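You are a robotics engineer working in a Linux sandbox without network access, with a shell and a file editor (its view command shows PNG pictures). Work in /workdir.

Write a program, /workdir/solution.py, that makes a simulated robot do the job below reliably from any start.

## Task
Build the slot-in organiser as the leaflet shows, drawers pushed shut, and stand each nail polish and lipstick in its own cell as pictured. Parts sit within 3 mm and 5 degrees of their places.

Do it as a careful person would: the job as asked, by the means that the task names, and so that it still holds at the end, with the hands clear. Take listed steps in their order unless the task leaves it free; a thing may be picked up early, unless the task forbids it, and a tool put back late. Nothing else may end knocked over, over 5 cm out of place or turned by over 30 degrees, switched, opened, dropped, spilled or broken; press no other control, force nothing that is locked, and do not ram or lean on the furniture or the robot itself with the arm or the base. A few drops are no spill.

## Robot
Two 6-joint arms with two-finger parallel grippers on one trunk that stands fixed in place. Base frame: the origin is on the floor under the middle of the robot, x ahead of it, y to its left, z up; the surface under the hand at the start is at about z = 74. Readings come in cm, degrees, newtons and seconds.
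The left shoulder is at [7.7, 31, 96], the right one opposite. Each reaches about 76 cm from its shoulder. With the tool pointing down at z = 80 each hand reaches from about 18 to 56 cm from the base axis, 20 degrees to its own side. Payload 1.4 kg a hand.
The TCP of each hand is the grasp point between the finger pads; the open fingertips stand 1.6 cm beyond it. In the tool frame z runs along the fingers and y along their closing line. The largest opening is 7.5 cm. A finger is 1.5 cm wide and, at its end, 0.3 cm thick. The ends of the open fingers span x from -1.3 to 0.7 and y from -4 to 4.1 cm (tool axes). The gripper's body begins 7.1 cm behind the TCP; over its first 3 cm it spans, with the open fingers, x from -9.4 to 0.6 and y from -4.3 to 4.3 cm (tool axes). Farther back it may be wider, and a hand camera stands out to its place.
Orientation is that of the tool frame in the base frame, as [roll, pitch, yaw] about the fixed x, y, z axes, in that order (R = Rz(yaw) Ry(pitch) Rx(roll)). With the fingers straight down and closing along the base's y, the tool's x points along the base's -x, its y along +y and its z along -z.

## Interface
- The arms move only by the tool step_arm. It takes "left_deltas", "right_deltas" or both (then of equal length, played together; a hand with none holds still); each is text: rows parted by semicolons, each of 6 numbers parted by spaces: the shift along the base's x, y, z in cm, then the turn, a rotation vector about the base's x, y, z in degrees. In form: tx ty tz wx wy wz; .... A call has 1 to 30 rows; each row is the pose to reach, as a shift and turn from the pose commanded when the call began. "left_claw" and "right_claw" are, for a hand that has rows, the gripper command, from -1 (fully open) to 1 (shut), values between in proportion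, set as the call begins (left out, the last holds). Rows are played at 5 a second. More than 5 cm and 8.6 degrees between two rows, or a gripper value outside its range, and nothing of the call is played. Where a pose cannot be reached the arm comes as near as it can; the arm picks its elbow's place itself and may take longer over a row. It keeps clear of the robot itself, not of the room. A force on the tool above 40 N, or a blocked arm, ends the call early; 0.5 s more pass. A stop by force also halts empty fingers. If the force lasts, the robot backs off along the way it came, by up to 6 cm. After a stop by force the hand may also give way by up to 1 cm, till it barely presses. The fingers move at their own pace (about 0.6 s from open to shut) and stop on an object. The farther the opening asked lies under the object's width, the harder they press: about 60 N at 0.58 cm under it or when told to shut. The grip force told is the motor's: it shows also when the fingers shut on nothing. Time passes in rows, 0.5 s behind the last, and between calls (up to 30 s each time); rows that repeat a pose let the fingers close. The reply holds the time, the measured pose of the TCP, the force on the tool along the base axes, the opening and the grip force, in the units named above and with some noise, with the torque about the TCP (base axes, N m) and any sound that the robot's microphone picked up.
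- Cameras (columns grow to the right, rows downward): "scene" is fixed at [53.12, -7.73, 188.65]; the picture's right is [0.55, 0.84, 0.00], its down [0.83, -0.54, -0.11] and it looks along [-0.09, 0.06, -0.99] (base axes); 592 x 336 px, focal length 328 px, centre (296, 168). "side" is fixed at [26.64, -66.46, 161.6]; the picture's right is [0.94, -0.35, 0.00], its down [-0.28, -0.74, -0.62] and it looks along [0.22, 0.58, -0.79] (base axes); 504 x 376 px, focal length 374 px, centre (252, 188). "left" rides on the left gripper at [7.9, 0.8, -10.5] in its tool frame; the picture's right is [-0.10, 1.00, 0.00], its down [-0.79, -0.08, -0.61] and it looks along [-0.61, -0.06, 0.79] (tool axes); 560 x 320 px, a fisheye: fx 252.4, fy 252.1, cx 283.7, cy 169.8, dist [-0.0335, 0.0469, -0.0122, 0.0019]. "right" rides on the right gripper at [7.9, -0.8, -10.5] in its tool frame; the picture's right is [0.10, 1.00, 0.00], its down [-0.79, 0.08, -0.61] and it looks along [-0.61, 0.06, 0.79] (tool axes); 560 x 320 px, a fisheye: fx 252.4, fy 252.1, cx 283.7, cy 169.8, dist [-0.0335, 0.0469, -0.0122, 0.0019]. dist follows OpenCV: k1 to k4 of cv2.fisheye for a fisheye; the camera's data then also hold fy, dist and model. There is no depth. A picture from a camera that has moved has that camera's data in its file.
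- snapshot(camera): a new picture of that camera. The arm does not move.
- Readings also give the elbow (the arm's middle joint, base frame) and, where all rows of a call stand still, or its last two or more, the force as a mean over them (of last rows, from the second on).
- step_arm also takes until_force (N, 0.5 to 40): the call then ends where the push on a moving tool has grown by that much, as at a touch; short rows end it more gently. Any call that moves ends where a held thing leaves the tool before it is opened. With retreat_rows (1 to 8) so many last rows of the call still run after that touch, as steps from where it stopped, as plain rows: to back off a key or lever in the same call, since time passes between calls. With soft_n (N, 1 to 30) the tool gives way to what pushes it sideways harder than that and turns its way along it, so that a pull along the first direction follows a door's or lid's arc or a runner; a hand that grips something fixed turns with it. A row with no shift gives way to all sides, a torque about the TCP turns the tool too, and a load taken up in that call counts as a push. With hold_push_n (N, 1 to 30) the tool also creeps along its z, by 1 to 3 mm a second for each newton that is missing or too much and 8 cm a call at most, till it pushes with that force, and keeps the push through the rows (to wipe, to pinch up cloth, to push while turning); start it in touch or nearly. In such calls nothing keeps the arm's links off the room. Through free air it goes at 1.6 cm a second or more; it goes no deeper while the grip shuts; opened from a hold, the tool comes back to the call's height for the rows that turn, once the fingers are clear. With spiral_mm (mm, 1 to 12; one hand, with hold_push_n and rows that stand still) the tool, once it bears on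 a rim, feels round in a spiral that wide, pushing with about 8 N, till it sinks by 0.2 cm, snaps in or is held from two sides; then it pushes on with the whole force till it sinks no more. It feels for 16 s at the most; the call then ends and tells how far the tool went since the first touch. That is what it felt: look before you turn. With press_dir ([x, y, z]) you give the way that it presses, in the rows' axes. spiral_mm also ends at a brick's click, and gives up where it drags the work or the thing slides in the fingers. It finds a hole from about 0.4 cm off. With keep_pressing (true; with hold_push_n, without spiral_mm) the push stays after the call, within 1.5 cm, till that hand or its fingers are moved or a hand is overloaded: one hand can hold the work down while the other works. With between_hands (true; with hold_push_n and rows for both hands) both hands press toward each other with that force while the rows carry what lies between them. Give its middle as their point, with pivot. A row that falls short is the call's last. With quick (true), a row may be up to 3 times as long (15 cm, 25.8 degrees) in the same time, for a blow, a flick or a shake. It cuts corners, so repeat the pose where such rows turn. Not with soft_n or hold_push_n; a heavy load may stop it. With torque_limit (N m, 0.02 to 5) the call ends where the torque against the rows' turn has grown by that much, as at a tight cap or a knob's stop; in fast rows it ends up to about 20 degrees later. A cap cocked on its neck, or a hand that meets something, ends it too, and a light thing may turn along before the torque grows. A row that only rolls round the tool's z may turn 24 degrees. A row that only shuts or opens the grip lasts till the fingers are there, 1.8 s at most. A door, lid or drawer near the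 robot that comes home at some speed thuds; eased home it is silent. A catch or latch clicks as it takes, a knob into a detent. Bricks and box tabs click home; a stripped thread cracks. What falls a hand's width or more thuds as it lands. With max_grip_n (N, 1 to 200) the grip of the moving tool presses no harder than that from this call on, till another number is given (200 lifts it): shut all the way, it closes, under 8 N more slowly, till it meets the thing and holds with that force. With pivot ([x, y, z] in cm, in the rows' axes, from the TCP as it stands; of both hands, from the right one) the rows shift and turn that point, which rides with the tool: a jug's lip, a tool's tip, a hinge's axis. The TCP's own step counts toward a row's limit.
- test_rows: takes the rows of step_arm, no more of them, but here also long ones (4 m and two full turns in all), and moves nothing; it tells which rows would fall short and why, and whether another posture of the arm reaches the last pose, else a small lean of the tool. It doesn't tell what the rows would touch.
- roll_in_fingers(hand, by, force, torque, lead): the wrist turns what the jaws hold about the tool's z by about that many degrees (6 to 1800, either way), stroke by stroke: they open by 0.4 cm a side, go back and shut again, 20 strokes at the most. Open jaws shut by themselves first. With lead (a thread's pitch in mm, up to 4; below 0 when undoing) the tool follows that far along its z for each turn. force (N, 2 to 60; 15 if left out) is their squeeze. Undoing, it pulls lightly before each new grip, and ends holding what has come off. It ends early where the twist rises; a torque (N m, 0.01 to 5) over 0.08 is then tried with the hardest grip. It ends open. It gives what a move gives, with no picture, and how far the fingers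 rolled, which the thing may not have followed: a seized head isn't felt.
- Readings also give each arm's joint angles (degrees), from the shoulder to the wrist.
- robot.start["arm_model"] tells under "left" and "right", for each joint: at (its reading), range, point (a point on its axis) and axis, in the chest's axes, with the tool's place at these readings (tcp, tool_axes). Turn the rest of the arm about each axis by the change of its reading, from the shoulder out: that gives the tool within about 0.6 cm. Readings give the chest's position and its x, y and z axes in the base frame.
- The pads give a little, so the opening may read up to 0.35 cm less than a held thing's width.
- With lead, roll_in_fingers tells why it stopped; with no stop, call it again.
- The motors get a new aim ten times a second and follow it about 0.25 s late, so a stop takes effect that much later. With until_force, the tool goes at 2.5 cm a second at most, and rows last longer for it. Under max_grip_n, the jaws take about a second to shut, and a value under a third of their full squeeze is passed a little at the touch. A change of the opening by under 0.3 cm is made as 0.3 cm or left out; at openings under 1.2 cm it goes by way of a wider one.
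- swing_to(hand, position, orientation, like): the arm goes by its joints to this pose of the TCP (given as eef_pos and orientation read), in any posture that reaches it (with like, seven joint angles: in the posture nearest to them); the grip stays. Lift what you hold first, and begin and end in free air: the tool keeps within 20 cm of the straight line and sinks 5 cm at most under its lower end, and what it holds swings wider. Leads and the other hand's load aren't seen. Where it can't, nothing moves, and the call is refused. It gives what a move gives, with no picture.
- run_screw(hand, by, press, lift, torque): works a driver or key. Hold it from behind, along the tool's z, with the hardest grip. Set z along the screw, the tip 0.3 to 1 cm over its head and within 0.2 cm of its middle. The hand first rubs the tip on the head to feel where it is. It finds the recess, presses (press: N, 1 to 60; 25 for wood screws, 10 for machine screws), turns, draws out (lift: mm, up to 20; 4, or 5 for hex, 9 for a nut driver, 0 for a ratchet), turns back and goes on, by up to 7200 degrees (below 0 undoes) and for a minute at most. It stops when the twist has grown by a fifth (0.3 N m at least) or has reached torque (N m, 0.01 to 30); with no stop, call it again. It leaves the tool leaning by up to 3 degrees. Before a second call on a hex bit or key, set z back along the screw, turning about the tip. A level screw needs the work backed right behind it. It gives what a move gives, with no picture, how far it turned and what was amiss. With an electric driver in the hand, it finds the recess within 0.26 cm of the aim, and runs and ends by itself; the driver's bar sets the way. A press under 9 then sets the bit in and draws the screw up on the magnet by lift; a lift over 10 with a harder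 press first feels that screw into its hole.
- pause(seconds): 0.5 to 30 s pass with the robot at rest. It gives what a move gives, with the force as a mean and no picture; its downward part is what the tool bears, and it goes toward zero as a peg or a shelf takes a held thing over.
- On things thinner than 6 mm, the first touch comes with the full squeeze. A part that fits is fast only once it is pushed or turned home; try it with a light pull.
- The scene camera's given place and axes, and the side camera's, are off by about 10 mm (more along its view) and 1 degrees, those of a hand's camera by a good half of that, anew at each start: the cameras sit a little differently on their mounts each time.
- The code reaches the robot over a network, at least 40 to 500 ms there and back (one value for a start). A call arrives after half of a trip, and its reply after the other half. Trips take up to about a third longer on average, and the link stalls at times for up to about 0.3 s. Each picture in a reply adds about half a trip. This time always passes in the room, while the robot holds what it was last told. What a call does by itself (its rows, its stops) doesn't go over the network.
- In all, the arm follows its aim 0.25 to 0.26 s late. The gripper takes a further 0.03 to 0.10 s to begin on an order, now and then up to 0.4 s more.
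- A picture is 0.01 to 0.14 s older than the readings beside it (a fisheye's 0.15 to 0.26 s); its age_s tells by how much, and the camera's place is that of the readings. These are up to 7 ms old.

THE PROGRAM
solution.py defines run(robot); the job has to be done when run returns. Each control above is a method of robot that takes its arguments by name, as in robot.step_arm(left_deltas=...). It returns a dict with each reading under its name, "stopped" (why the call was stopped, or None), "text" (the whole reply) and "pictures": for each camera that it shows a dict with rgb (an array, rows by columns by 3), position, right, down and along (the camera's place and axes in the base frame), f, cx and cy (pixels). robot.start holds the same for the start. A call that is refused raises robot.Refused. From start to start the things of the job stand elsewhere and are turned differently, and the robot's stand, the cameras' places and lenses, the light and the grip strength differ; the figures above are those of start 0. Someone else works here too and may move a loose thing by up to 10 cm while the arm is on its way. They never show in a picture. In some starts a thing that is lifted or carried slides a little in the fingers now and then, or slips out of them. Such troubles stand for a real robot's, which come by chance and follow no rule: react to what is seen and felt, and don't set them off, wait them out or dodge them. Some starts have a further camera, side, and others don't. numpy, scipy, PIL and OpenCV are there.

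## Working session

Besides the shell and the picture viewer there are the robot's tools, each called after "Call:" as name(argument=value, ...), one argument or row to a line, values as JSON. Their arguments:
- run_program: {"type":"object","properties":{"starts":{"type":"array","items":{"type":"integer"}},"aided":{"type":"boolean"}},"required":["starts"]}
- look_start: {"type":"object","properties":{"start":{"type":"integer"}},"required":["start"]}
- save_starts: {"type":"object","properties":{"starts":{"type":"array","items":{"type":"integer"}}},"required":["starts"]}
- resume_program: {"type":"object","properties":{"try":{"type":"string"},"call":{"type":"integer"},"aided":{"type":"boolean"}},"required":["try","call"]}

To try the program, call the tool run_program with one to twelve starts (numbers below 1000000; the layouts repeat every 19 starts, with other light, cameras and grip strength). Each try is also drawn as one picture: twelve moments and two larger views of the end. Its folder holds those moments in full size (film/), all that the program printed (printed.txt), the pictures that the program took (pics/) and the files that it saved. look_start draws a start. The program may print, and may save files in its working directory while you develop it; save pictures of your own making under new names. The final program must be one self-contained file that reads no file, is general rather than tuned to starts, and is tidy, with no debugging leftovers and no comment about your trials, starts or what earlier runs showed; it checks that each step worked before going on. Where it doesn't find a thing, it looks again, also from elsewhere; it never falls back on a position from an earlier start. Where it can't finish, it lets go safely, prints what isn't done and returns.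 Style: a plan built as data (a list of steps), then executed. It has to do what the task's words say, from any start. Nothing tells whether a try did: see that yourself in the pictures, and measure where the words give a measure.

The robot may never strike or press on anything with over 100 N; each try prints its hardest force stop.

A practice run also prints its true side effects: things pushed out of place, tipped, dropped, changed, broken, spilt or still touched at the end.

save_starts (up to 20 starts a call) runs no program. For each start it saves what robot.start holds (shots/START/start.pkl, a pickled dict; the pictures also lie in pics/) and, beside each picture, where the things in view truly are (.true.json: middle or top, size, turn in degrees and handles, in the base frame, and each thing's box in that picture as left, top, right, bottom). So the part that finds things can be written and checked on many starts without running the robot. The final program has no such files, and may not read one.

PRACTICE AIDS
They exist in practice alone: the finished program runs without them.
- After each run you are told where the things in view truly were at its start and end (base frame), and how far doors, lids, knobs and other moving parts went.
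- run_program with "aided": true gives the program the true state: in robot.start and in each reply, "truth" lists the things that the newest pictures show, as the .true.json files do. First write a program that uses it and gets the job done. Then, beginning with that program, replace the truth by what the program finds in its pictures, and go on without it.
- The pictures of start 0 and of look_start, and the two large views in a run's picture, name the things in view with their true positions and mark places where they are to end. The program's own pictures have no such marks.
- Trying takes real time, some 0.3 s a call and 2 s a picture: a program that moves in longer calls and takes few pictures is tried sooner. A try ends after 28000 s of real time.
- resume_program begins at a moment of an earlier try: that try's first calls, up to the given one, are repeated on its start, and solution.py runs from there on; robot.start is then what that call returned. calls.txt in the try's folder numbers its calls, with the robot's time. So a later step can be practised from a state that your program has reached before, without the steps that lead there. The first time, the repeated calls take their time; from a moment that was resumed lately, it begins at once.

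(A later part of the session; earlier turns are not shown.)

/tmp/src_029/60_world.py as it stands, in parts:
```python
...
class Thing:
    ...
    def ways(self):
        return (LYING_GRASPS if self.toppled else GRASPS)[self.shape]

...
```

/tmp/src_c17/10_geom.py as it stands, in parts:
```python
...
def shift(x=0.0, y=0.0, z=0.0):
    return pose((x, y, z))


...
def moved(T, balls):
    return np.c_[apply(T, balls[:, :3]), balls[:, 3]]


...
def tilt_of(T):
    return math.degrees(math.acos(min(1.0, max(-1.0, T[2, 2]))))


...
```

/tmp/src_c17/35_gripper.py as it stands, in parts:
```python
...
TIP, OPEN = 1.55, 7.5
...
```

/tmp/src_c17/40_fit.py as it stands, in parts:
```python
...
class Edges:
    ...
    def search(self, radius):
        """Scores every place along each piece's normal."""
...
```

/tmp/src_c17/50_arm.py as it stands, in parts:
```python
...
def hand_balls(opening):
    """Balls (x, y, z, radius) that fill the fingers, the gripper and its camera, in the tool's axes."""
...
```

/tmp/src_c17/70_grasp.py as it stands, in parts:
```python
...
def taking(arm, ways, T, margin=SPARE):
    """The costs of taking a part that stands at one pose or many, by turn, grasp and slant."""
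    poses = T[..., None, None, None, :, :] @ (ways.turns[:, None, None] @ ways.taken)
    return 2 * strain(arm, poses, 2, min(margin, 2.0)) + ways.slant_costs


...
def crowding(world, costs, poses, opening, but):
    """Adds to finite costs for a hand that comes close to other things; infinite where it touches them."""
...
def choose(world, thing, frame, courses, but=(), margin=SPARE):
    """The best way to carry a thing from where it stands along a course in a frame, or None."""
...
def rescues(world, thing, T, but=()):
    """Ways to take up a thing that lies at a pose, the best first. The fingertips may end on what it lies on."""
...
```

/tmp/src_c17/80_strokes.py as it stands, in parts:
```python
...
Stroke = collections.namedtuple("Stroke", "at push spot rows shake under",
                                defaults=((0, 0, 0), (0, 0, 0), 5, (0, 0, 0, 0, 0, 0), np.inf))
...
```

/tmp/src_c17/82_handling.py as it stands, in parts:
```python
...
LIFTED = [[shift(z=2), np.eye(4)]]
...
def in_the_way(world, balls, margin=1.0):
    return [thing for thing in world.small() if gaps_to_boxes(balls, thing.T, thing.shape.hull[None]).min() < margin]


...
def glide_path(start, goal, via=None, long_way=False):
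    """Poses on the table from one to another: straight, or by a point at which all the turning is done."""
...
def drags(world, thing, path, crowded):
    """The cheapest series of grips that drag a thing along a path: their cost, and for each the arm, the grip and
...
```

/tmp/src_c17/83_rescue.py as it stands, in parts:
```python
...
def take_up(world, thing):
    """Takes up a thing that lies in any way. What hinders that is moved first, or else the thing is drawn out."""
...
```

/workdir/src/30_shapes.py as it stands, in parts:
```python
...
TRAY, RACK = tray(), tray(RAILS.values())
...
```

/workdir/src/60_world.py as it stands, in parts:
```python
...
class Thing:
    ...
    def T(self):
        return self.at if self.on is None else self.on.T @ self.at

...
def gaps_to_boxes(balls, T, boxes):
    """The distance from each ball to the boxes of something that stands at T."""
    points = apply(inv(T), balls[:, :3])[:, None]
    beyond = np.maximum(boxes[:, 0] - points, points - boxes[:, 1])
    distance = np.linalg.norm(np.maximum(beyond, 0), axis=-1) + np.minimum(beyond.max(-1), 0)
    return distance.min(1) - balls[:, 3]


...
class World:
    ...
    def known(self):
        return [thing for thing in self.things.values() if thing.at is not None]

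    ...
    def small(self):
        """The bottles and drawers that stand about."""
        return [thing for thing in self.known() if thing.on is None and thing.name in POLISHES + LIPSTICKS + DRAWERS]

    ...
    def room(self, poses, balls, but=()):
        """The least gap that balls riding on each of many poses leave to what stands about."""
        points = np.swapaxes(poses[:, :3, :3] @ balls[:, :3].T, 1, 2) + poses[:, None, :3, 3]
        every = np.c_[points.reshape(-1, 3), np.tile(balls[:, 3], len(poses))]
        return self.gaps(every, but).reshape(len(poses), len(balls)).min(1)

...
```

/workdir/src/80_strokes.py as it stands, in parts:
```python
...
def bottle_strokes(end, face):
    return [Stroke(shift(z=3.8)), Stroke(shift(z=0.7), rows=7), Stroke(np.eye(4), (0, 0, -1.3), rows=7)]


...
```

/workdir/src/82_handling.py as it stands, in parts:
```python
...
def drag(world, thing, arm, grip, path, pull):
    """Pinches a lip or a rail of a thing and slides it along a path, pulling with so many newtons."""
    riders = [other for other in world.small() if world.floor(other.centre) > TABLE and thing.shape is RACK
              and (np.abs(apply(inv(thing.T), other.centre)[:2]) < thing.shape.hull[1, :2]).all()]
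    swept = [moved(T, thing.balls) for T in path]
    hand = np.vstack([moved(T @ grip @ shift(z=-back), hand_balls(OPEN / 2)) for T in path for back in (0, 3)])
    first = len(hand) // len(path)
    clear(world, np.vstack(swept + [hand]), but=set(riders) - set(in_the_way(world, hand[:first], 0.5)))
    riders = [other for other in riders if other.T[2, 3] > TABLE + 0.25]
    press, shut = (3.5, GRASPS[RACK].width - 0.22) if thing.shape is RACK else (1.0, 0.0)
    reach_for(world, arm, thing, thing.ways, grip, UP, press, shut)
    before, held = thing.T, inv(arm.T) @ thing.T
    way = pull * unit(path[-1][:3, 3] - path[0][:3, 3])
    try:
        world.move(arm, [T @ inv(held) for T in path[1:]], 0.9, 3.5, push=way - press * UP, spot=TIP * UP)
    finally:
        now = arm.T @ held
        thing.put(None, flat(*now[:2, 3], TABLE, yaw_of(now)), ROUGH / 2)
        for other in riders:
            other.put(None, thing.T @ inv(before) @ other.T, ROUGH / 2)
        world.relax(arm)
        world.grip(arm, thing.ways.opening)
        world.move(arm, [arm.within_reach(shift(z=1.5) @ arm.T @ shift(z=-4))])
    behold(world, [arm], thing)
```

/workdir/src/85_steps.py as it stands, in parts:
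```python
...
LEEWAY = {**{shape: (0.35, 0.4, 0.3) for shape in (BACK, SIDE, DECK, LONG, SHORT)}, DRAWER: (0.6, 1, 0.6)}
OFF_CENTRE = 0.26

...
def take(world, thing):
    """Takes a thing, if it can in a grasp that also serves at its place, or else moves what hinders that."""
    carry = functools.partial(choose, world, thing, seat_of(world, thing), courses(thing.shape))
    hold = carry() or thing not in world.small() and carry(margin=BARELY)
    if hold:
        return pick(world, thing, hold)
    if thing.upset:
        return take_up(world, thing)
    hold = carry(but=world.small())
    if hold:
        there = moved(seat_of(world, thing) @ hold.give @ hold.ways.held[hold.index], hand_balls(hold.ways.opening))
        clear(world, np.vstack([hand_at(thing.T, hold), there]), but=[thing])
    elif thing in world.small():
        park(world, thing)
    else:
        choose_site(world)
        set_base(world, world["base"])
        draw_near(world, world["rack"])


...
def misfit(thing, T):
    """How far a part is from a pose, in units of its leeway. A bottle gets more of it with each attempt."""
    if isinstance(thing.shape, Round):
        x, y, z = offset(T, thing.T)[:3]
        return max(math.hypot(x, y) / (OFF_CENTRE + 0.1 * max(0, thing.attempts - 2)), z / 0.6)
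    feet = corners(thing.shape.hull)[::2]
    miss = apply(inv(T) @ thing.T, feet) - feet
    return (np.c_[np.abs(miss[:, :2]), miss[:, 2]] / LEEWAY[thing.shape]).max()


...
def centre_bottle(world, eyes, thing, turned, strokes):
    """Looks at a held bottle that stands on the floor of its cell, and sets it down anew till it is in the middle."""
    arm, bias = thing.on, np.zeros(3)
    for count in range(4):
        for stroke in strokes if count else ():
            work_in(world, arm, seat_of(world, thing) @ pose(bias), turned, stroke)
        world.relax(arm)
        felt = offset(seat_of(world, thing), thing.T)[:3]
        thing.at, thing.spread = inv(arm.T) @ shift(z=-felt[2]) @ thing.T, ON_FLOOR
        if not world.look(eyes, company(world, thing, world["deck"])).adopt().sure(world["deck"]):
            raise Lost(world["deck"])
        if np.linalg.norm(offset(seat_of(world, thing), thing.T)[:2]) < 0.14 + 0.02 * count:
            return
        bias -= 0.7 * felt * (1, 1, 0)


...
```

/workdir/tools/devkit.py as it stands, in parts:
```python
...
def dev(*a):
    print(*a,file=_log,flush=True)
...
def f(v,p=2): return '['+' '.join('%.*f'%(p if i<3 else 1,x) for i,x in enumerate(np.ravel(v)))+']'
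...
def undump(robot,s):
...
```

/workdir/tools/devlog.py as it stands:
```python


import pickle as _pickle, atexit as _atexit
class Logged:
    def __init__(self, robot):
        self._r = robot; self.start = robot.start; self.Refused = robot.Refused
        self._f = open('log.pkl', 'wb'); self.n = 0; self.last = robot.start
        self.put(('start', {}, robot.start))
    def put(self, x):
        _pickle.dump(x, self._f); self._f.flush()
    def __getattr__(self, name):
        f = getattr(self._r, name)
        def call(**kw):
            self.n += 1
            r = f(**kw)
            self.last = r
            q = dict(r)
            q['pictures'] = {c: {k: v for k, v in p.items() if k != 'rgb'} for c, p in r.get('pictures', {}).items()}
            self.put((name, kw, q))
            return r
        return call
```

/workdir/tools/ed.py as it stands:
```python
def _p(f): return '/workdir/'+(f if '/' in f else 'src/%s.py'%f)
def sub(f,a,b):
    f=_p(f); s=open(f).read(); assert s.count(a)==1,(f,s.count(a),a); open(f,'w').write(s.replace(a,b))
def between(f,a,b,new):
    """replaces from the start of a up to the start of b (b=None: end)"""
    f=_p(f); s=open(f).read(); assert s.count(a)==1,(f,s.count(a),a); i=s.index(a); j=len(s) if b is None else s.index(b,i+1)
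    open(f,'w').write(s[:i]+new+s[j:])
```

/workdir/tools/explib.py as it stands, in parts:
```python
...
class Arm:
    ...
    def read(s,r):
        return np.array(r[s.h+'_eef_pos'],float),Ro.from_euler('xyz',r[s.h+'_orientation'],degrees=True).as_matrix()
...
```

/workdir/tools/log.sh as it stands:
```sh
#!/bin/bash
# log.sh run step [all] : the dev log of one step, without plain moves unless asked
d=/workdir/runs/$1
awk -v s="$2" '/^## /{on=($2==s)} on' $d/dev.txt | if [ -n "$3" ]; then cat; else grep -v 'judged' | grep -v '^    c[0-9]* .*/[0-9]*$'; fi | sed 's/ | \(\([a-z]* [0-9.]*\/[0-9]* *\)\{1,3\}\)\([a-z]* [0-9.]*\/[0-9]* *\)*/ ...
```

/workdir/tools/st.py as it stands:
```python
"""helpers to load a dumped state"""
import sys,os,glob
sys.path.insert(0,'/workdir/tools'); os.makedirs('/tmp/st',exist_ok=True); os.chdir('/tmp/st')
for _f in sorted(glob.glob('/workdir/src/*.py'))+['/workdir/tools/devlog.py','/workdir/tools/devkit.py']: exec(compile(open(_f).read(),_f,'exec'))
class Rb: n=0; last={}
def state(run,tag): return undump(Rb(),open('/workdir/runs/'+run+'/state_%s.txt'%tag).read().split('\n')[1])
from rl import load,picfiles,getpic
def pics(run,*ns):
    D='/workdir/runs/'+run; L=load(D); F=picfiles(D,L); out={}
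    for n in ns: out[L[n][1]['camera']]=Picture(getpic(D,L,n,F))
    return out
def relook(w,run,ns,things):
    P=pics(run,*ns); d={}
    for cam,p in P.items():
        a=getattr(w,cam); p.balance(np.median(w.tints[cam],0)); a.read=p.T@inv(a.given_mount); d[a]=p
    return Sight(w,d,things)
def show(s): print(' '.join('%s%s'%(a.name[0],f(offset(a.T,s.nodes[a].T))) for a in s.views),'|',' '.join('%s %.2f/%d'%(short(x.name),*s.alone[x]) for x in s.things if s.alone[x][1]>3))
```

```bash
cd /workdir; cat > /tmp/d.py <<'E'
exec(open('/workdir/tools/st.py').read())
w=state('044_start81','3')
p=w['purple lipstick']; a=w.left; ways=p.ways
take=taking(a,ways,p.T); grips=ways.turns[:,None,None]@ways.taken
print('finite',np.isfinite(take).sum(), 'per lean',np.isfinite(take).sum((0,2)))
for back in (0,4):
    t=crowding(w,take,p.T@grips@shift(z=-back),ways.opening,[p]); print(back,np.isfinite(t).sum())
P=(p.T@grips)[np.isfinite(take)]
for o in w.known()+w.fixtures:
    if o is not p:
        g=w.room(P,hand_balls(ways.opening),[x for x in w.known()+w.fixtures if x is not o])
        if g.min()<0.5: print(o.name,np.sort(g)[::-1][:6], (g>0.1).sum(), len(g))
print('gap rack',gaps_to_boxes(p.balls*1.0 if 0 else moved(p.T,p.balls),w['rack'].T,RACK.hull[None]).min())
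rack=w['rack']
path=glide_path(rack.T,w.rack_near); c,plan=drags(w,rack,path,True); arm,grip,path=plan[0]
print('swept',[x.name for x in in_the_way(w,np.vstack([moved(T,rack.balls) for T in path]))])
hand=np.vstack([moved(T @ grip @ shift(z=-back), hand_balls(OPEN / 2)) for T in path for back in (0, 3)])
print('hand',[x.name for x in in_the_way(w,hand)])
E
python3 /tmp/d.py; ls runs/044_start81/L00{0,1}*
```

```text
finite 4 per lean [4 0 0 0 0 0 0 0 0 0 0 0 0 0 0 0 0]
0 0
4 2
fixture [-0.09 -0.34 -1.26 -1.85] 0 4
gap rack 0.36393258994642963
swept ['red lipstick', 'pink lipstick', 'purple lipstick', 'orange lipstick']
hand []
runs/044_start81/L0006.jpg
runs/044_start81/L0006w.jpg
runs/044_start81/L0008.jpg
runs/044_start81/L0010.jpg
runs/044_start81/L0012.jpg
runs/044_start81/L0014.jpg
runs/044_start81/L0016.jpg
runs/044_start81/L0019.jpg
runs/044_start81/L0019w.jpg
```

```bash
cd /workdir; cat src/83_rescue.py; cat > /tmp/d.py <<'E'
exec(open('/workdir/tools/st.py').read())
w=undump(Rb(),open('/workdir/st/5/s.txt').read().split('\n')[-1])
for x in w.small()[-4:]: print(x.name,f(x.centre,1))
w=state('044_start81','3'); p=w['purple lipstick']
for h in rescues(w,p,p.T)[:5]: print(h.arm.name,h.cost,h.ways is p.ways,'tilt',180-tilt_of(p.T@h.take@h.ways.taken[h.index,h.slant]),h.ways.spots[h.index][:3,3])
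E
python3 /tmp/d.py
```

```text
# ----------------------------------------------------------------------------------------------
# Taking up what has fallen
# ----------------------------------------------------------------------------------------------

MEETINGS = np.vstack([shift(x, y, z) @ AIMS for x in (35, 43) for y in range(-20, 21, 8) for z in (87, 93, 100)])


def hand_at(T, hold):
    """Balls round the hand as it comes to take a thing that stands at T."""
    grip = T @ hold.take @ hold.ways.taken[hold.index, hold.slant]
    return np.vstack([moved(grip @ shift(z=-back), hand_balls(hold.ways.opening)) for back in (0, 3, 6)])


def promising(world, thing, holds):
    """The first of some holds from which a thing can be passed on to a grasp that serves at its place, or else the first."""
    return next((hold for hold in holds[:8] if hold.ways is GRASPS[thing.shape]
                 or shortest_relay(world, thing, hold.arm, hold.ways.held[hold.index], hold.ways.width)), holds[0])


def take_up(world, thing):
    """Takes up a thing that lies in any way. What hinders that is moved first, or else the thing is drawn out."""
    for _ in range(4):
        holds = rescues(world, thing, thing.T)
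        if holds:
            return pick(world, thing, promising(world, thing, holds))
        holds = rescues(world, thing, thing.T, world.small())
        if holds:
            clear(world, hand_at(thing.T, holds[0]), but=[thing])
        else:
            draw_out(world, thing)
    raise Failed(f"the {thing.name} cannot be taken up")


def slides(world, thing):
    """Free ways to slide a thing along and across itself, with one corner at most: the shifts at their steps."""
    along = unit(thing.T[:3, 2 if isinstance(thing.shape, Round) else 0] * (1, 1, 0))
    strides, but = 2.5 * np.array([along, np.cross(UP, along)]), [thing] + world.small()
    least = min(0.0, world.room(thing.T[None], thing.balls, but)[0]) - 0.25

    def onwards(way, stride):
        for _ in range(9):
            way = way + [way[-1] + stride]
            T = pose(way[-1]) @ thing.T
            if world.room(T[None], thing.balls, but)[0] < least or world.on_table(apply(T, thing.middle)) < 6:
                return
            yield way

    for first, second in (strides, strides[::-1]):
        for way in [*onwards([np.zeros(3)], first), *onwards([np.zeros(3)], -first)]:
            yield from [way, *onwards(way, second), *onwards(way, -second)]


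def draw_out(world, thing):
    """Presses the shut fingertips on a thing that lies and slides it to where it can be taken up."""
    top = pose(thing.centre + np.ptp(thing.shape.hull, axis=0).min() / 2 * UP)
    tips = np.array([grasp(top @ shift(z=0.65 * math.sin(lean * RAD)), yaw, side * lean)
                     for yaw in range(0, 360, 30) for lean in (0, 15, 30, 45) for side in (-1, 1)])
    plans = []
    for way in sorted(slides(world, thing), key=len):
        if len(plans) > 12:
            break
        holds = rescues(world, thing, pose(way[-1]) @ thing.T, world.small())
        poses = np.array([pose(at) @ tips for at in way])
        for arm in world.arms if holds else ():
            costs = crowding(world, strain(arm, poses, 2), shift(z=0.5) @ poses, 0.0, [thing] + world.small()).max(0)
            costs += 4 * (1 + tips[:, 2, 2]) + shyness(thing, inv(thing.T) @ tips)
            if np.isfinite(costs.min()):
                plans.append((holds[0].cost + costs.min() + 0.6 * len(way), arm, tips[costs.argmin()], way))
    if not plans:
        raise Failed(f"the {thing.name} lies out of reach")
    _, arm, T, way = min(plans, key=lambda plan: plan[0])
    swept = np.vstack([moved(T, hand_balls(0.0)), moved(thing.T, thing.balls)])
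    clear(world, np.vstack([moved(pose(at), swept) for at in way]), but=[thing])
    at, sinking = inv(thing.T) @ T, min(1.0, top[2, 3] - TABLE - 0.5)
    approach(world, arm, shift(z=5) @ T)
    behold(world, [arm], thing)
    world.grip(arm, 0)
    hover(world, arm, thing, inv(thing.T) @ shift(z=1.5) @ thing.T @ at, at)
    T = thing.T @ at
    world.move(arm, [T], 0.4, push=-4.5 * UP, spot=TIP * UP)
    thing.missed.append(at)
    world.lost.append(thing)
    for k in range(1, len(way)):
        world.move(arm, [pose(way[k] - sinking * k / len(way) * UP) @ T], 0.7, rest=0,
                   push=way[k] - way[k - 1] - 4.5 * UP, spot=TIP * UP)
    world.relax(arm)
    thing.put(None, pose((arm.T - T)[:3, 3]) @ thing.T, FALLEN)
    world.move(arm, [arm.within_reach(shift(z=4) @ arm.T)])
    locate(world, thing)
    world.lost.remove(thing)


def padded(opening):
    """Balls round a hand with half of the room that the robot keeps between its hands."""
    balls = hand_balls(opening)
    return np.c_[balls[:, :3], balls[:, 3] + np.where(balls[:, 3] > 1.5, 2.75, 1.0)]


def handovers(world, thing, giver, grip, width, final):
    """Ways for the other hand to take over a thing from a grip, the best first; final ones serve at the thing's place,
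    or let it be stood on the table."""
    taker, standard, seat, holds = world.other(giver), GRASPS[thing.shape], seat_of(world, thing), []
    first = moved(grip, padded(width + 0.6))
    for ways in [standard] + RESCUES[thing.shape] * (not final):
        grips, second = ways.turns[:, None] @ ways.held, padded(ways.opening)
        second = np.vstack([second, second - (0, 0, 4, 0)])
        gaps = np.array([[gaps_to_balls(moved(T, second), first).min() for T in row] for row in grips])
        take, give = np.full(gaps.shape + ways.slant_costs.shape[1:], np.inf), np.zeros(gaps.shape)
        take[..., take.shape[2] // 2] = np.where(gaps > -0.6, 3 * ramp(gaps, 1.5, -0.6) + shyness(thing, grips), np.inf)
        if final:
            give = crowding(world, giving(taker, ways, seat, courses(thing.shape)), seat @ grips, ways.width + 1.2, [thing])
            give = np.minimum(give, np.inf if thing.name in RAILS else 12)
        holds += few_cheapest(taker, ways, take, give, 3 + 2 * final)
    return ranked(holds)


def meeting(world, thing, giver, grip, hold):
    """The pose at which a hand offers a thing in some grip to the other, or None."""
    taker, places = hold.arm, MEETINGS @ inv(hold.take @ hold.ways.held[hold.index])
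    costs = sum(strain(arm, poses @ shift(z=-back), margin=1.5) for back in (0, 7)
                for arm, poses in ((giver, places @ grip), (taker, MEETINGS)))
    over_base = ramp(np.linalg.norm(MEETINGS[:, :2, 3] - world["base"].centre[:2], axis=1), 16, 8)
    costs += 0.08 * MEETINGS[:, 2, 3] + 2 * over_base + np.random.default_rng(thing.losses).uniform(0, 0.5, len(costs))
    for k in np.argsort(costs)[:min(600, np.isfinite(costs).sum())]:
        a = np.vstack([giver.balls(places[k] @ grip, OPEN / 2), moved(places[k], thing.balls)])
        b = np.vstack([taker.balls(MEETINGS[k] @ shift(z=-back), OPEN) for back in (0, 7)])
        links = min(gaps_to_balls(a[a[:, 3] > 4], b).min(), gaps_to_balls(b[b[:, 3] > 4], a).min())
        if links > 9.5 and world.gaps(np.vstack([a, b])).min() > CLEARANCE:
            return places[k] @ grip
    return None


def relay(world, thing, giver, grip, width, count):
    """The first of so many handovers that end in a final grasp: the new hold and the pose of the offer, or None."""
    for hold in handovers(world, thing, giver, grip, width, count == 1):
        offer, then = meeting(world, thing, giver, grip, hold), hold.ways.held[hold.index]
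        if offer is not None and (count == 1 or relay(world, thing, hold.arm, then, hold.ways.width, count - 1)):
            return hold, offer
    return None


def shortest_relay(world, thing, giver, grip, width):
    return next(filter(None, (relay(world, thing, giver, grip, width, count) for count in (1, 2, 3))), None)


def hand_over(world, thing):
    """Passes a held thing to the other hand; where that leads nowhere, lays it down."""
    giver, width = thing.on, thing.ways.width
    plan = shortest_relay(world, thing, giver, inv(thing.at), width)
    if not plan:
        return park(world, thing)
    hold, offer = plan
    travel(world, giver, offer)
    thing.spread = PINCHED
    behold(world, [giver], thing)
    thing.spread = ALOFT
    world.grip(hold.arm, OPEN)
    try:
        seize(world, thing, hold)
    except Lost:
        thing.missed.append(hold.take @ hold.ways.held[hold.index])
        raise
    giver.holds = None
    world.grip(giver, width + 1.2)
    world.move(giver, [giver.T @ shift(z=-7)], 0.8)
red lipstick [38.0 31.9 78.2]
pink lipstick [42.0 37.5 78.2]
purple lipstick [69.0 35.8 77.7]
orange lipstick [39.2 15.9 78.2]
left 10.07722275123799 False tilt 50.000848392368994 [0.18 0.   5.6 ]
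left 13.296239689566614 True tilt 40.00097234479162 [0.  0.  5.2]
```

```bash
cd /workdir; python3 - <<'E'
exec(open('tools/ed.py').read())
sub('82_handling','swept = [moved(T, thing.balls) for T in path]','swept = [moved(T, thing.balls) for T in path[1:]]')
sub('82_handling','''    if thing.upset:
        take_up(world, thing)
    ways, (spots''','''    if awkward(world, thing):
        take_up(world, thing)
    ways, (spots''')
sub('85_steps','''    if thing.upset:
        return take_up(world, thing)
''','''    if awkward(world, thing):
        return take_up(world, thing)
''')
sub('83_rescue','''def promising(''','''def awkward(world, thing):
    """Whether a thing has fallen, or stands where it can only be taken as if it had."""
    small = world.small()
    return thing.upset or (thing in small and not choose(world, thing, thing.T, LIFTED, small)
                           and bool(rescues(world, thing, thing.T, small)))


def promising(''')
E
for s in "77 22" "83 21" "85 21"; do set -- $s; bash tools/log.sh 044_start$1 $2 all | awk '/stroke/{s=1} s||/SEIZE/{print} /FAILED/{exit}' | grep -v "truth.*\(pin\|ora\)" | sed 's/ dec err.*//; s/| .*grip/grip/; s/ want.*rot/ rot/; s/ want.*//; s/^  *c[0-9]* t[0-9]* . n[0-9]* at\[[^]]*\]/     /; s/ w2.*//; s/L[0-9]* .*s [lr]\[.*grip/LOOK grip/' | cut -c1-110; done
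```

```text
  SEIZE left ways 0 cost 2.6 [0.0 0.0 5.2] tool tilt 10
   stroke spot [0.06 -0.07 0.83] rot [-0.1 -0.1 0.1]
      off[-0.16 0.06 0.01 -0.0 0.4 0.1] F[-1 1 2]
   stroke spot [0.00 -0.21 0.01] rot [-0.3 -0.1 0.1]
      off[-0.01 0.02 0.10 -0.2 -0.1 0.1] F[2 -0 0]
  LOOK grip[0.06 -0.00 0.00 0.1 -0.1 -0.0]
  L556w 0.9s l[-0.33 -0.24 -0.06 -0.2 0.1 -0.1] r[-0.01 0.11 0.18 -0.3 0.4 -0.0] grip[0.03 0.06 0.04 0.6 0.0 0
  LOOK grip[0.06 -0.00 0.00 0.1 -0.1 -0.0]
      off[-0.03 0.09 -0.20 0.2 0.1 0.1] F[-1 1 0]
   stroke spot [-0.09 -0.07 0.49] rot [-0.2 0.2 0.1]
      off[-0.09 0.06 -0.05 0.3 0.4 -0.2] F[0 -2 3]
   stroke spot [-0.05 -0.16 -0.06] rot [-0.5 0.2 -0.1]
      off[0.06 0.04 0.03 0.2 0.1 -0.2] F[0 -1 2]
  LOOK grip[0.01 0.00 0.00 0.0 -0.2 -0.0]
      off[-0.07 0.07 -0.17 0.1 0.5 0.2] F[-0 -0 -0]
   stroke spot [-0.04 -0.15 0.53] rot [-0.5 -0.0 0.2]
      off[0.05 0.18 0.01 0.3 0.3 0.5] F[0 -1 2]
   stroke spot [-0.21 -0.05 0.01] rot [-0.4 0.2 0.5]
      off[-0.03 0.02 0.00 0.0 -0.1 -0.1] F[0 0 1]
  LOOK grip[-0.01 0.00 0.00 0.1 0.0 0.0]
      off[0.02 -0.06 0.10 -0.1 -0.1 0.1] F[2 -2 -0]
   stroke spot [0.05 0.05 0.80] rot [0.1 -0.0 0.1]
      off[-0.13 0.20 -0.04 0.4 0.3 -0.1] F[0 1 0]
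   stroke spot [-0.18 -0.23 -0.04] rot [-0.5 0.2 -0.1]
      off[0.00 0.10 0.03 0.2 0.1 -0.1] F[0 -1 0]
  LOOK grip[0.00 0.00 0.00 0.0 -0.1 -0.0]
   misfit 1.08 [-0.21 -0.18 0.00 -0.8 -0.1 0.0]
      off[-0.04 0.05 0.01 0.1 -0.1 0.0] F[-0 1 0]
      off[0.02 0.06 -0.09 0.2 0.1 -0.1] F[1 -0 -0]
FAILED the pink lipstick did not go home
  SEIZE left ways 0 cost 5.6 [0.0 0.0 5.2] tool tilt 35
   stroke spot [0.03 0.06 0.87] rot [0.4 0.0 -0.1]
      off[-0.23 0.11 -0.04 0.5 0.6 -0.1] F[0 -0 1]
   stroke spot [0.10 -0.32 -0.05] rot [-0.7 -0.1 -0.1]
      off[0.10 0.09 0.08 0.2 0.1 0.1] F[0 0 0]
  LOOK grip[0.09 0.07 0.00 0.3 0.1 -0.0]
     truth redlip err[0.22 -0.20 0.07] yaw -31.0/-176 tilt 1.2/0
      off[0.00 0.00 0.01 0.3 0.2 -0.0] F[-1 0 1]
   stroke spot [-0.01 -0.03 0.70] rot [-0.3 0.0 -0.1]
      off[-0.06 -0.04 -0.02 0.2 0.2 -0.1] F[-1 1 1]
   stroke spot [0.07 -0.04 -0.03] rot [-0.3 -0.0 -0.1]
      off[0.00 -0.06 0.05 -0.1 -0.2 0.0] F[0 -1 0]
  LOOK grip[-0.09 0.02 0.01 0.2 0.2 0.0]
     truth redlip err[0.18 -0.11 0.03] yaw -31.1/-176 tilt 0.4/1
      off[-0.10 0.08 -0.31 0.5 0.3 0.1] F[2 -0 0]
   stroke spot [0.01 -0.19 0.38] rot [-0.6 0.1 0.0]
      off[-0.06 0.02 -0.06 -0.0 0.4 -0.0] F[-2 2 1]
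   stroke spot [0.07 -0.09 -0.07] rot [-0.3 -0.3 -0.0]
      off[0.04 -0.07 0.07 -0.2 0.3 -0.1] F[-0 1 0]
  LOOK grip[0.01 0.02 0.01 0.1 0.1 -0.0]
     truth redlip err[0.22 -0.11 0.04] yaw -31.3/-176 tilt 0.9/1
      off[-0.11 0.06 -0.13 -0.0 0.3 -0.0] F[0 0 -0]
   stroke spot [0.06 -0.14 0.57] rot [-0.2 -0.2 -0.0]
      off[-0.19 0.20 -0.03 0.2 0.6 0.2] F[1 -0 2]
   stroke spot [0.04 -0.34 -0.04] rot [-0.6 -0.3 0.2]
      off[-0.01 0.08 0.08 -0.0 0.3 0.2] F[0 -0 0]
  LOOK grip[0.05 -0.00 0.01 0.0 0.1 0.0]
     truth redlip err[0.31 -0.17 0.00] yaw -30.7/-176 tilt 1.1/1
   misfit 1.22 [-0.24 0.20 -0.05 -0.4 1.0 0.4]
      off[-0.10 0.02 0.00 0.0 0.0 -0.0] F[-0 0 -0]
      off[-0.03 0.11 -0.24 0.0 0.3 -0.0] F[-0 0 -0]
FAILED the red lipstick did not go home
  SEIZE left ways 0 cost 1.7 [0.0 0.0 5.2] tool tilt 5
   stroke spot [0.04 0.06 0.80] rot [0.2 -0.4 -0.2]
      off[-0.15 0.10 -0.06 -0.1 0.2 -0.1] F[0 -0 2]
   stroke spot [-0.09 -0.18 -0.06] rot [-0.2 -0.1 -0.1]
      off[0.01 0.02 0.04 -0.1 -0.3 -0.0] F[2 -2 1]
  LOOK grip[-0.05 -0.01 0.00 -0.1 0.3 -0.0]
     truth redlip err[-0.46 -0.26 -0.04] yaw -135.9/31 tilt 0.1/0
      off[-0.15 0.14 -0.10 0.1 0.2 -0.1] F[0 1 -0]
   stroke spot [-0.15 -0.18 0.60] rot [-0.3 0.1 -0.1]
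      off[-0.27 -0.00 -0.07 -0.2 0.5 -0.0] F[0 -0 3]
   stroke spot [0.03 -0.33 -0.07] rot [-0.5 -0.2 -0.0]
      off[-0.07 -0.03 0.04 -0.1 -0.3 0.1] F[0 -0 0]
  LOOK grip[-0.03 -0.01 -0.00 -0.1 0.0 -0.0]
     truth redlip err[-0.40 -0.29 -0.01] yaw -135.6/31 tilt 0.3/1
      off[-0.05 -0.03 0.15 -0.1 0.1 -0.2] F[1 -0 -0]
   stroke spot [0.04 -0.05 0.85] rot [-0.1 -0.1 -0.2]
      off[-0.20 0.05 -0.06 -0.1 0.4 -0.2] F[0 0 3]
   stroke spot [-0.03 -0.24 -0.06] rot [-0.4 -0.1 -0.2]
      off[-0.01 0.03 0.02 -0.1 -0.2 -0.3] F[-0 1 1]
  LOOK grip[-0.04 -0.00 -0.00 -0.0 0.1 -0.0]
     truth redlip err[-0.35 -0.22 0.02] yaw -136.6/30 tilt 0.1/0
      off[-0.11 0.04 -0.06 -0.2 0.2 -0.2] F[0 0 -0]
   stroke spot [-0.02 -0.13 0.64] rot [-0.2 -0.2 -0.2]
      off[-0.25 0.04 0.01 -0.1 0.4 -0.0] F[-0 0 2]
   stroke spot [-0.03 -0.29 0.01] rot [-0.4 -0.1 0.0]
      off[-0.12 -0.08 0.06 0.1 0.1 -0.1] F[-0 0 1]
  LOOK grip[0.03 -0.01 0.00 -0.1 0.1 -0.0]
     truth redlip err[-0.48 -0.23 -0.04] yaw -135.9/31 tilt 0.3/1
   misfit 1.42 [0.23 -0.29 -0.05 -0.4 -0.3 -0.1]
      off[-0.01 0.00 0.03 -0.3 -0.1 -0.0] F[1 -1 -0]
      off[-0.07 -0.02 -0.17 0.2 0.2 0.0] F[-1 0 -0]
FAILED the red lipstick did not go home
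```

```bash
cd /workdir; cat > tools/rel2.py <<'E'
import sys,re,numpy as np,collections
R=collections.defaultdict(list)
for d in sys.argv[1:]:
    L=open(d+'/dev.txt').read().split('\n')
    for i,l in enumerate(L):
        if l.startswith('## '): name=' '.join(l.split()[3:5]); n=0
        m=re.search(r'tool tilt (\d+)',l)
        if m: tilt=int(m[1])
        if l.startswith('   misfit') and ('pol' in name or 'red' in name):
            m=re.match(r' +truth \w+ err\[(.*?)\] yaw (\S+)/\S+ tilt (\S+)/(\S+) dec err\[(.*?)\]',L[i-1])
            if not m: continue
            e=np.array(m[1].split(),float)-np.array(m[5].split(),float); y=np.radians(float(m[2])); c,s=np.cos(y),np.sin(y)
            R[name.split()[1],'held' if 'grip' in L[i-2] else 'free',tilt>15].append([c*e[0]+s*e[1],-s*e[0]+c*e[1],e[2],float(m[3]),float(m[4]),e[0],e[1]])
np.set_printoptions(precision=2,suppress=True)
for k in sorted(R): print(k,len(R[k]),'bx by z tilt truetilt wx wy',np.mean(R[k],0),np.std(R[k],0)[:3])
E
python3 tools/rel2.py runs/044_start*; bash tools/log.sh 044_start85 21 | grep "^  L" | cut -c1-90 | head -12
```

```text
('lipstick', 'free', False) 9 bx by z tilt truetilt wx wy [-0.11 -0.01 -0.01  0.32  0.   -0.04  0.02] [0.05 0.05 0.03]
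('lipstick', 'free', True) 3 bx by z tilt truetilt wx wy [-0.04  0.02 -0.03  0.17  0.   -0.01  0.06] [0.12 0.03 0.01]
('lipstick', 'held', False) 9 bx by z tilt truetilt wx wy [-0.06  0.01 -0.05  0.69  1.11  0.05  0.04] [0.12 0.06 0.06]
('lipstick', 'held', True) 4 bx by z tilt truetilt wx wy [-0.    0.04 -0.02  0.75  1.25  0.02  0.03] [0.03 0.05 0.03]
('polish', 'free', False) 28 bx by z tilt truetilt wx wy [-0.05 -0.02 -0.06  0.36  0.   -0.03 -0.01] [0.04 0.07 0.02]
('polish', 'free', True) 18 bx by z tilt truetilt wx wy [-0.03  0.01 -0.05  0.22  0.   -0.02 -0.02] [0.05 0.05 0.02]
('polish', 'held', False) 28 bx by z tilt truetilt wx wy [-0.05 -0.02 -0.04  0.91  0.71 -0.05 -0.02] [0.05 0.07 0.04]
('polish', 'held', True) 17 bx by z tilt truetilt wx wy [-0.05  0.02 -0.05  1.32  0.88 -0.04 -0.03] [0.04 0.04 0.04]
  L586 0.2s l[-0.25 0.04 -0.06 -0.7 -0.8 -0.5] | redlip 0.99/35 rac 0.97/67 dec 0.95/44 
  L589 0.2s l[-0.00 0.03 0.03 0.0 0.1 0.0] | redlip 0.99/48 rac 0.98/63 oralip 1.00/12 
  L598 0.5s l[-0.11 0.16 -0.14 -0.3 0.5 -0.3] r[-0.18 0.02 0.16 0.5 0.4 -0.5] | redlip 0.8
  L601 0.3s l[0.03 0.02 0.01 0.1 -0.0 0.0] r[-0.02 0.00 -0.02 -0.0 0.0 -0.0] | redlip 0.83
  L606 0.4s l[0.07 -0.01 0.04 0.0 -0.1 -0.0] r[0.00 0.03 -0.03 -0.0 0.0 0.0] | redlip 0.66
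  L611 0.4s l[0.08 -0.02 0.02 0.0 -0.0 -0.1] r[0.01 0.03 -0.03 0.0 0.0 0.0] | redlip 0.60/
  L616 0.4s l[-0.03 0.02 -0.02 -0.0 -0.0 0.0] r[-0.02 -0.01 -0.00 0.0 -0.0 -0.0] | redlip 
  L621 0.4s l[0.03 0.00 0.02 0.0 0.0 -0.0] r[-0.00 0.00 -0.01 -0.0 0.0 0.0] | redlip 0.68/
  L624 0.0s r[-0.00 0.02 0.00 -0.0 0.0 0.0] | grepol 0.83/28
  L625 0.2s l[-0.07 -0.00 -0.01 0.1 0.0 0.0] | redlip 0.85/49 teapol 0.86/51 yelpol 0.95/5
  L630 0.5s l[0.01 0.00 -0.02 -0.0 -0.1 0.0] r[0.19 -0.13 0.07 0.7 -0.2 -0.5] | redlip 0.8
  L633 0.4s l[-0.02 0.01 -0.00 -0.0 -0.0 0.0] r[0.01 0.01 0.02 0.0 -0.0 -0.0] | redlip 0.8
```

```bash
cd /workdir; bash tools/log.sh 044_start85 21 all | awk '/c60[2-9]|c61[0-9]|stroke/{print} /FAILED/{exit}' | cut -c1-100; grep -n "^def pose" -A8 src/10_geom.py
```

```text
    c602 t1274 l n8 at[39.3 9.2 89.0] off[0.04 -0.00 0.10 -0.4 -0.2 -0.2] F[-0 -0 0] w2.11/52
   stroke spot [0.04 0.06 0.80] want [0.00 0.00 0.70] rot [0.2 -0.4 -0.2] want [0.0 0.0 0.0]
    c603 t1277 l n8 at[39.1 9.3 88.1] off[-0.15 0.10 -0.06 -0.1 0.2 -0.1] F[0 -0 2] w2.11/52
   stroke spot [-0.09 -0.18 -0.06] want [0.00 0.00 0.00] rot [-0.2 -0.1 -0.1] want [0.0 0.0 0.0]
    c604 t1278 l n3 at[39.1 9.3 88.1] off[0.01 0.02 0.04 -0.1 -0.3 -0.0] F[2 -2 1] w2.11/53
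    c607 t1282 l n8 at[39.1 9.1 88.8] off[-0.15 0.14 -0.10 0.1 0.2 -0.1] F[0 1 -0] w2.11/52
   stroke spot [-0.15 -0.18 0.60] want [0.00 0.00 0.70] rot [-0.3 0.1 -0.1] want [0.0 0.0 0.0]
    c608 t1284 l n8 at[39.0 9.0 88.1] off[-0.27 -0.00 -0.07 -0.2 0.5 -0.0] F[0 -0 3] w2.11/52
   stroke spot [0.03 -0.33 -0.07] want [0.00 0.00 0.00] rot [-0.5 -0.2 -0.0] want [0.0 0.0 0.0]
    c609 t1286 l n3 at[38.9 9.0 88.1] off[-0.07 -0.03 0.04 -0.1 -0.3 0.1] F[0 -0 0] w2.11/52
    c612 t1289 l n8 at[39.3 8.9 89.0] off[-0.05 -0.03 0.15 -0.1 0.1 -0.2] F[1 -0 -0] w2.11/52
   stroke spot [0.04 -0.05 0.85] want [0.00 0.00 0.70] rot [-0.1 -0.1 -0.2] want [0.0 0.0 0.0]
    c613 t1292 l n8 at[39.2 9.0 88.1] off[-0.20 0.05 -0.06 -0.1 0.4 -0.2] F[0 0 3] w2.11/52
   stroke spot [-0.03 -0.24 -0.06] want [0.00 0.00 0.00] rot [-0.4 -0.1 -0.2] want [0.0 0.0 0.0]
    c614 t1293 l n3 at[39.2 9.1 88.1] off[-0.01 0.03 0.02 -0.1 -0.2 -0.3] F[-0 1 1] w2.11/52
    c617 t1297 l n8 at[39.2 9.0 88.7] off[-0.11 0.04 -0.06 -0.2 0.2 -0.2] F[0 0 -0] w2.11/52
   stroke spot [-0.02 -0.13 0.64] want [0.00 0.00 0.70] rot [-0.2 -0.2 -0.2] want [0.0 0.0 0.0]
    c618 t1299 l n8 at[39.1 9.0 88.1] off[-0.25 0.04 0.01 -0.1 0.4 -0.0] F[-0 0 2] w2.11/52
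   stroke spot [-0.03 -0.29 0.01] want [0.00 0.00 0.00] rot [-0.4 -0.1 0.0] want [0.0 0.0 0.0]
    c619 t1300 l n3 at[39.0 8.9 88.2] off[-0.12 -0.08 0.06 0.1 0.1 -0.1] F[-0 0 1] w2.11/52
45:def pose(p=(0, 0, 0), R=None):
46-    T = np.eye(4)
47-    T[:3, 3] = p
48-    if R is not None:
49-        T[:3, :3] = R
50-    return T
51-
52-
53-def shift(x=0.0, y=0.0, z=0.0):
```

```bash
cd /workdir; grep -n "^def offset" -A8 src/10_geom.py; grep -n "^def step" -A5 src/10_geom.py; bash tools/log.sh 044_start85 21 all | awk '/truth/{print} /FAILED/{exit}' | tail -5 | cut -c1-130
```

```text
91:def offset(A, B):
92-    """Shift and turn that lead from A to B, in the axes of A."""
93-    D = inv(A) @ B
94-    return np.r_[D[:3, 3], rotvec(D[:3, :3])]
95-
96-
97-def blend(A, B, share):
98-    R = rot(share * rotvec(B[:3, :3] @ A[:3, :3].T)) @ A[:3, :3]
99-    return pose(A[:3, 3] + share * (B[:3, 3] - A[:3, 3]), R)
87:def step(six):
88-    return pose(six[:3], rot(six[3:]))
89-
90-
91-def offset(A, B):
92-    """Shift and turn that lead from A to B, in the axes of A."""
     truth redlip err[-0.45 -0.22 -0.00] yaw -135.9/31 tilt 0.4/0 dec err[-0.52 -0.28 0.00] yaw -90.8/-90 tilt 0.1/0
     truth redlip err[-0.46 -0.26 -0.04] yaw -135.9/31 tilt 0.1/0 dec err[-0.54 -0.32 0.01] yaw -90.8/-90 tilt 0.2/0
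     truth redlip err[-0.40 -0.29 -0.01] yaw -135.6/31 tilt 0.3/1 dec err[-0.58 -0.35 0.01] yaw -90.8/-90 tilt 0.2/0
     truth redlip err[-0.35 -0.22 0.02] yaw -136.6/30 tilt 0.1/0 dec err[-0.56 -0.33 -0.00] yaw -90.8/-90 tilt 0.2/0
     truth redlip err[-0.48 -0.23 -0.04] yaw -135.9/31 tilt 0.3/1 dec err[-0.58 -0.34 0.00] yaw -90.8/-90 tilt 0.2/0
```

```bash
cd /workdir; python3 - <<'E'
exec(open('tools/ed.py').read())
sub('80_strokes','''    return [Stroke(shift(z=3.8)), Stroke(shift(z=0.7), rows=7), Stroke(np.eye(4), (0, 0, -1.3), rows=7)]''',
'''    """The bottle is pressed only once it is down: a push in free air would swing the soft wrist aside."""
    return [Stroke(shift(z=3.8)), Stroke(shift(z=0.6), rows=7), Stroke(shift(z=-0.05), rows=6),
            Stroke(np.eye(4), (0, 0, -1.2), rows=3)]''')
sub('85_steps','''    for count in range(4):
        for stroke in strokes if count''','''    for count in range(5):
        for stroke in strokes if count''')
sub('85_steps','< 0.14 + 0.02 * count','< 0.11 + 0.025 * count')
sub('85_steps','(OFF_CENTRE + 0.1 * max(0, thing.attempts - 2))','(OFF_CENTRE + 0.07 * max(0, thing.attempts - 2))')
sub('85_steps','OFF_CENTRE = 0.26','OFF_CENTRE = 0.23')
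E
bash tools/log.sh 044_start86 23 all | awk '/SEIZE/{print} /misfit/{print p; print} {p=$0} /FAILED/{exit}' | cut -c1-150; bash tools/log.sh 044_start86 23 all | grep -B12 -m1 FAILED | cut -c1-170;  bash tools/log.sh 044_start79 17 all | grep -B6 -m1 FAILED | cut -c1-200
```

```text
  SEIZE left ways 0 cost 2.3 [0.0 0.0 5.2] tool tilt 0
     truth purlip err[0.20 -8.71 -0.09] yaw -134.0/-177 tilt 3.2/0 dec err[-0.10 -0.19 -0.07] yaw -88.8/-89 tilt 0.5/0
   misfit 0.68 [-0.16 0.07 0.01 -0.5 1.0 -0.2]
     truth purlip err[-0.17 -9.16 -0.08] yaw -133.7/-177 tilt 0.5/0 dec err[-0.04 -0.14 -0.08] yaw -88.5/-89 tilt 0.5/0
   misfit 1.63 [0.41 0.10 0.01 0.0 0.0 -0.2]
     truth purlip err[-0.37 -9.30 -0.08] yaw -134.1/-177 tilt 0.6/0 dec err[-0.09 -0.19 -0.07] yaw -88.9/-89 tilt 0.5/0
   misfit 2.26 [0.58 0.08 0.00 0.0 0.0 -0.2]
     truth purlip err[-0.41 -9.33 -0.10] yaw -134.1/-177 tilt 0.6/0 dec err[-0.01 -0.14 -0.08] yaw -88.9/-89 tilt 0.5/0
   misfit 2.77 [0.72 0.05 -0.00 0.0 0.1 -0.2]
     truth purlip err[-0.17 -9.16 -0.08] yaw -133.7/-177 tilt 0.5/0 dec err[-0.04 -0.14 -0.08] yaw -88.5/-89 tilt 0.5/0
   misfit 1.63 [0.41 0.10 0.01 0.0 0.0 -0.2]
    c751 t1404 l n30 at[21.1 42.6 103.2] off[0.11 0.09 0.09 0.0 -0.0 0.0] F[-1 -1 -1] w3.33/0
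    c752 t1405 l n1 at[21.0 42.7 103.1] off[0.09 0.14 0.04 0.0 0.1 0.2] F[-1 -0 0] w3.33/0
    c753 t1408 r n11 at[35.5 -3.3 99.6] off[-0.02 0.00 -0.22 -0.3 0.1 0.1] F[-1 -0 0] w7.42/0
  L754 0.3s r[-0.09 0.11 0.27 0.4 -0.2 -0.1] | purlip 0.68/31 dec 0.86/163 londiv 0.68/34 
     truth purlip err[-0.37 -9.30 -0.08] yaw -134.1/-177 tilt 0.6/0 dec err[-0.09 -0.19 -0.07] yaw -88.9/-89 tilt 0.5/0
   misfit 2.26 [0.58 0.08 0.00 0.0 0.0 -0.2]
    c755 t1411 r n9 at[32.3 -5.8 97.0] off[-0.00 -0.07 0.03 0.3 -0.3 0.1] F[1 0 0] w7.42/0
  L756 0.3s r[0.02 0.07 -0.27 -0.5 0.1 0.2] | purlip 0.81/35 dec 0.91/182 londiv 0.62/16 
     truth purlip err[-0.41 -9.33 -0.10] yaw -134.1/-177 tilt 0.6/0 dec err[-0.01 -0.14 -0.08] yaw -88.9/-89 tilt 0.5/0
   misfit 2.77 [0.72 0.05 -0.00 0.0 0.1 -0.2]
FAILED the purple lipstick does not sit in its place
## 17 fit_in teal polish 0
  SEIZE right ways 0 cost 2.2 [0.0 0.0 5.8] tool tilt 15
    c377 t829 l n24 at[20.9 42.4 103.3] off[0.01 -0.10 0.26 0.3 -0.2 -0.2] F[1 0 0] w1.59/0
    c378 t833 r n30 at[26.8 -23.8 90.1] off[0.00 0.00 0.00 0.0 0.0 0.0] F[-0 -0 0] w7.40/0 right hand out of reach, approached as far as the arm can: row 14 (row 14: the arm would meet the robot's bod
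FAILED the right arm could not go on
```

```bash
cd /workdir; ls runs/044_start86/L07[45]*; python3 - <<'E'
import cv2,numpy as np
D='runs/044_start86/'
import glob
ims=[]
for n in ('0746','0750','0754','0756'):
    im=cv2.imread(D+'L%s.jpg'%n)
    if im is None: continue
    for k in range(im.shape[0]//640):
        ims.append(im[640*k+200:640*k+600,360:760])
print(len(ims))
while len(ims)%3: ims.append(ims[0]*0)
cv2.imwrite('/tmp/b.png',np.vstack([np.hstack(ims[i:i+3]) for i in range(0,len(ims),3)]))
E
```

```text
runs/044_start86/L0741.jpg
runs/044_start86/L0741w.jpg
runs/044_start86/L0746.jpg
runs/044_start86/L0746w.jpg
runs/044_start86/L0750.jpg
runs/044_start86/L0750w.jpg
runs/044_start86/L0754.jpg
runs/044_start86/L0756.jpg
runs/044_start86/L0757.jpg
6
```

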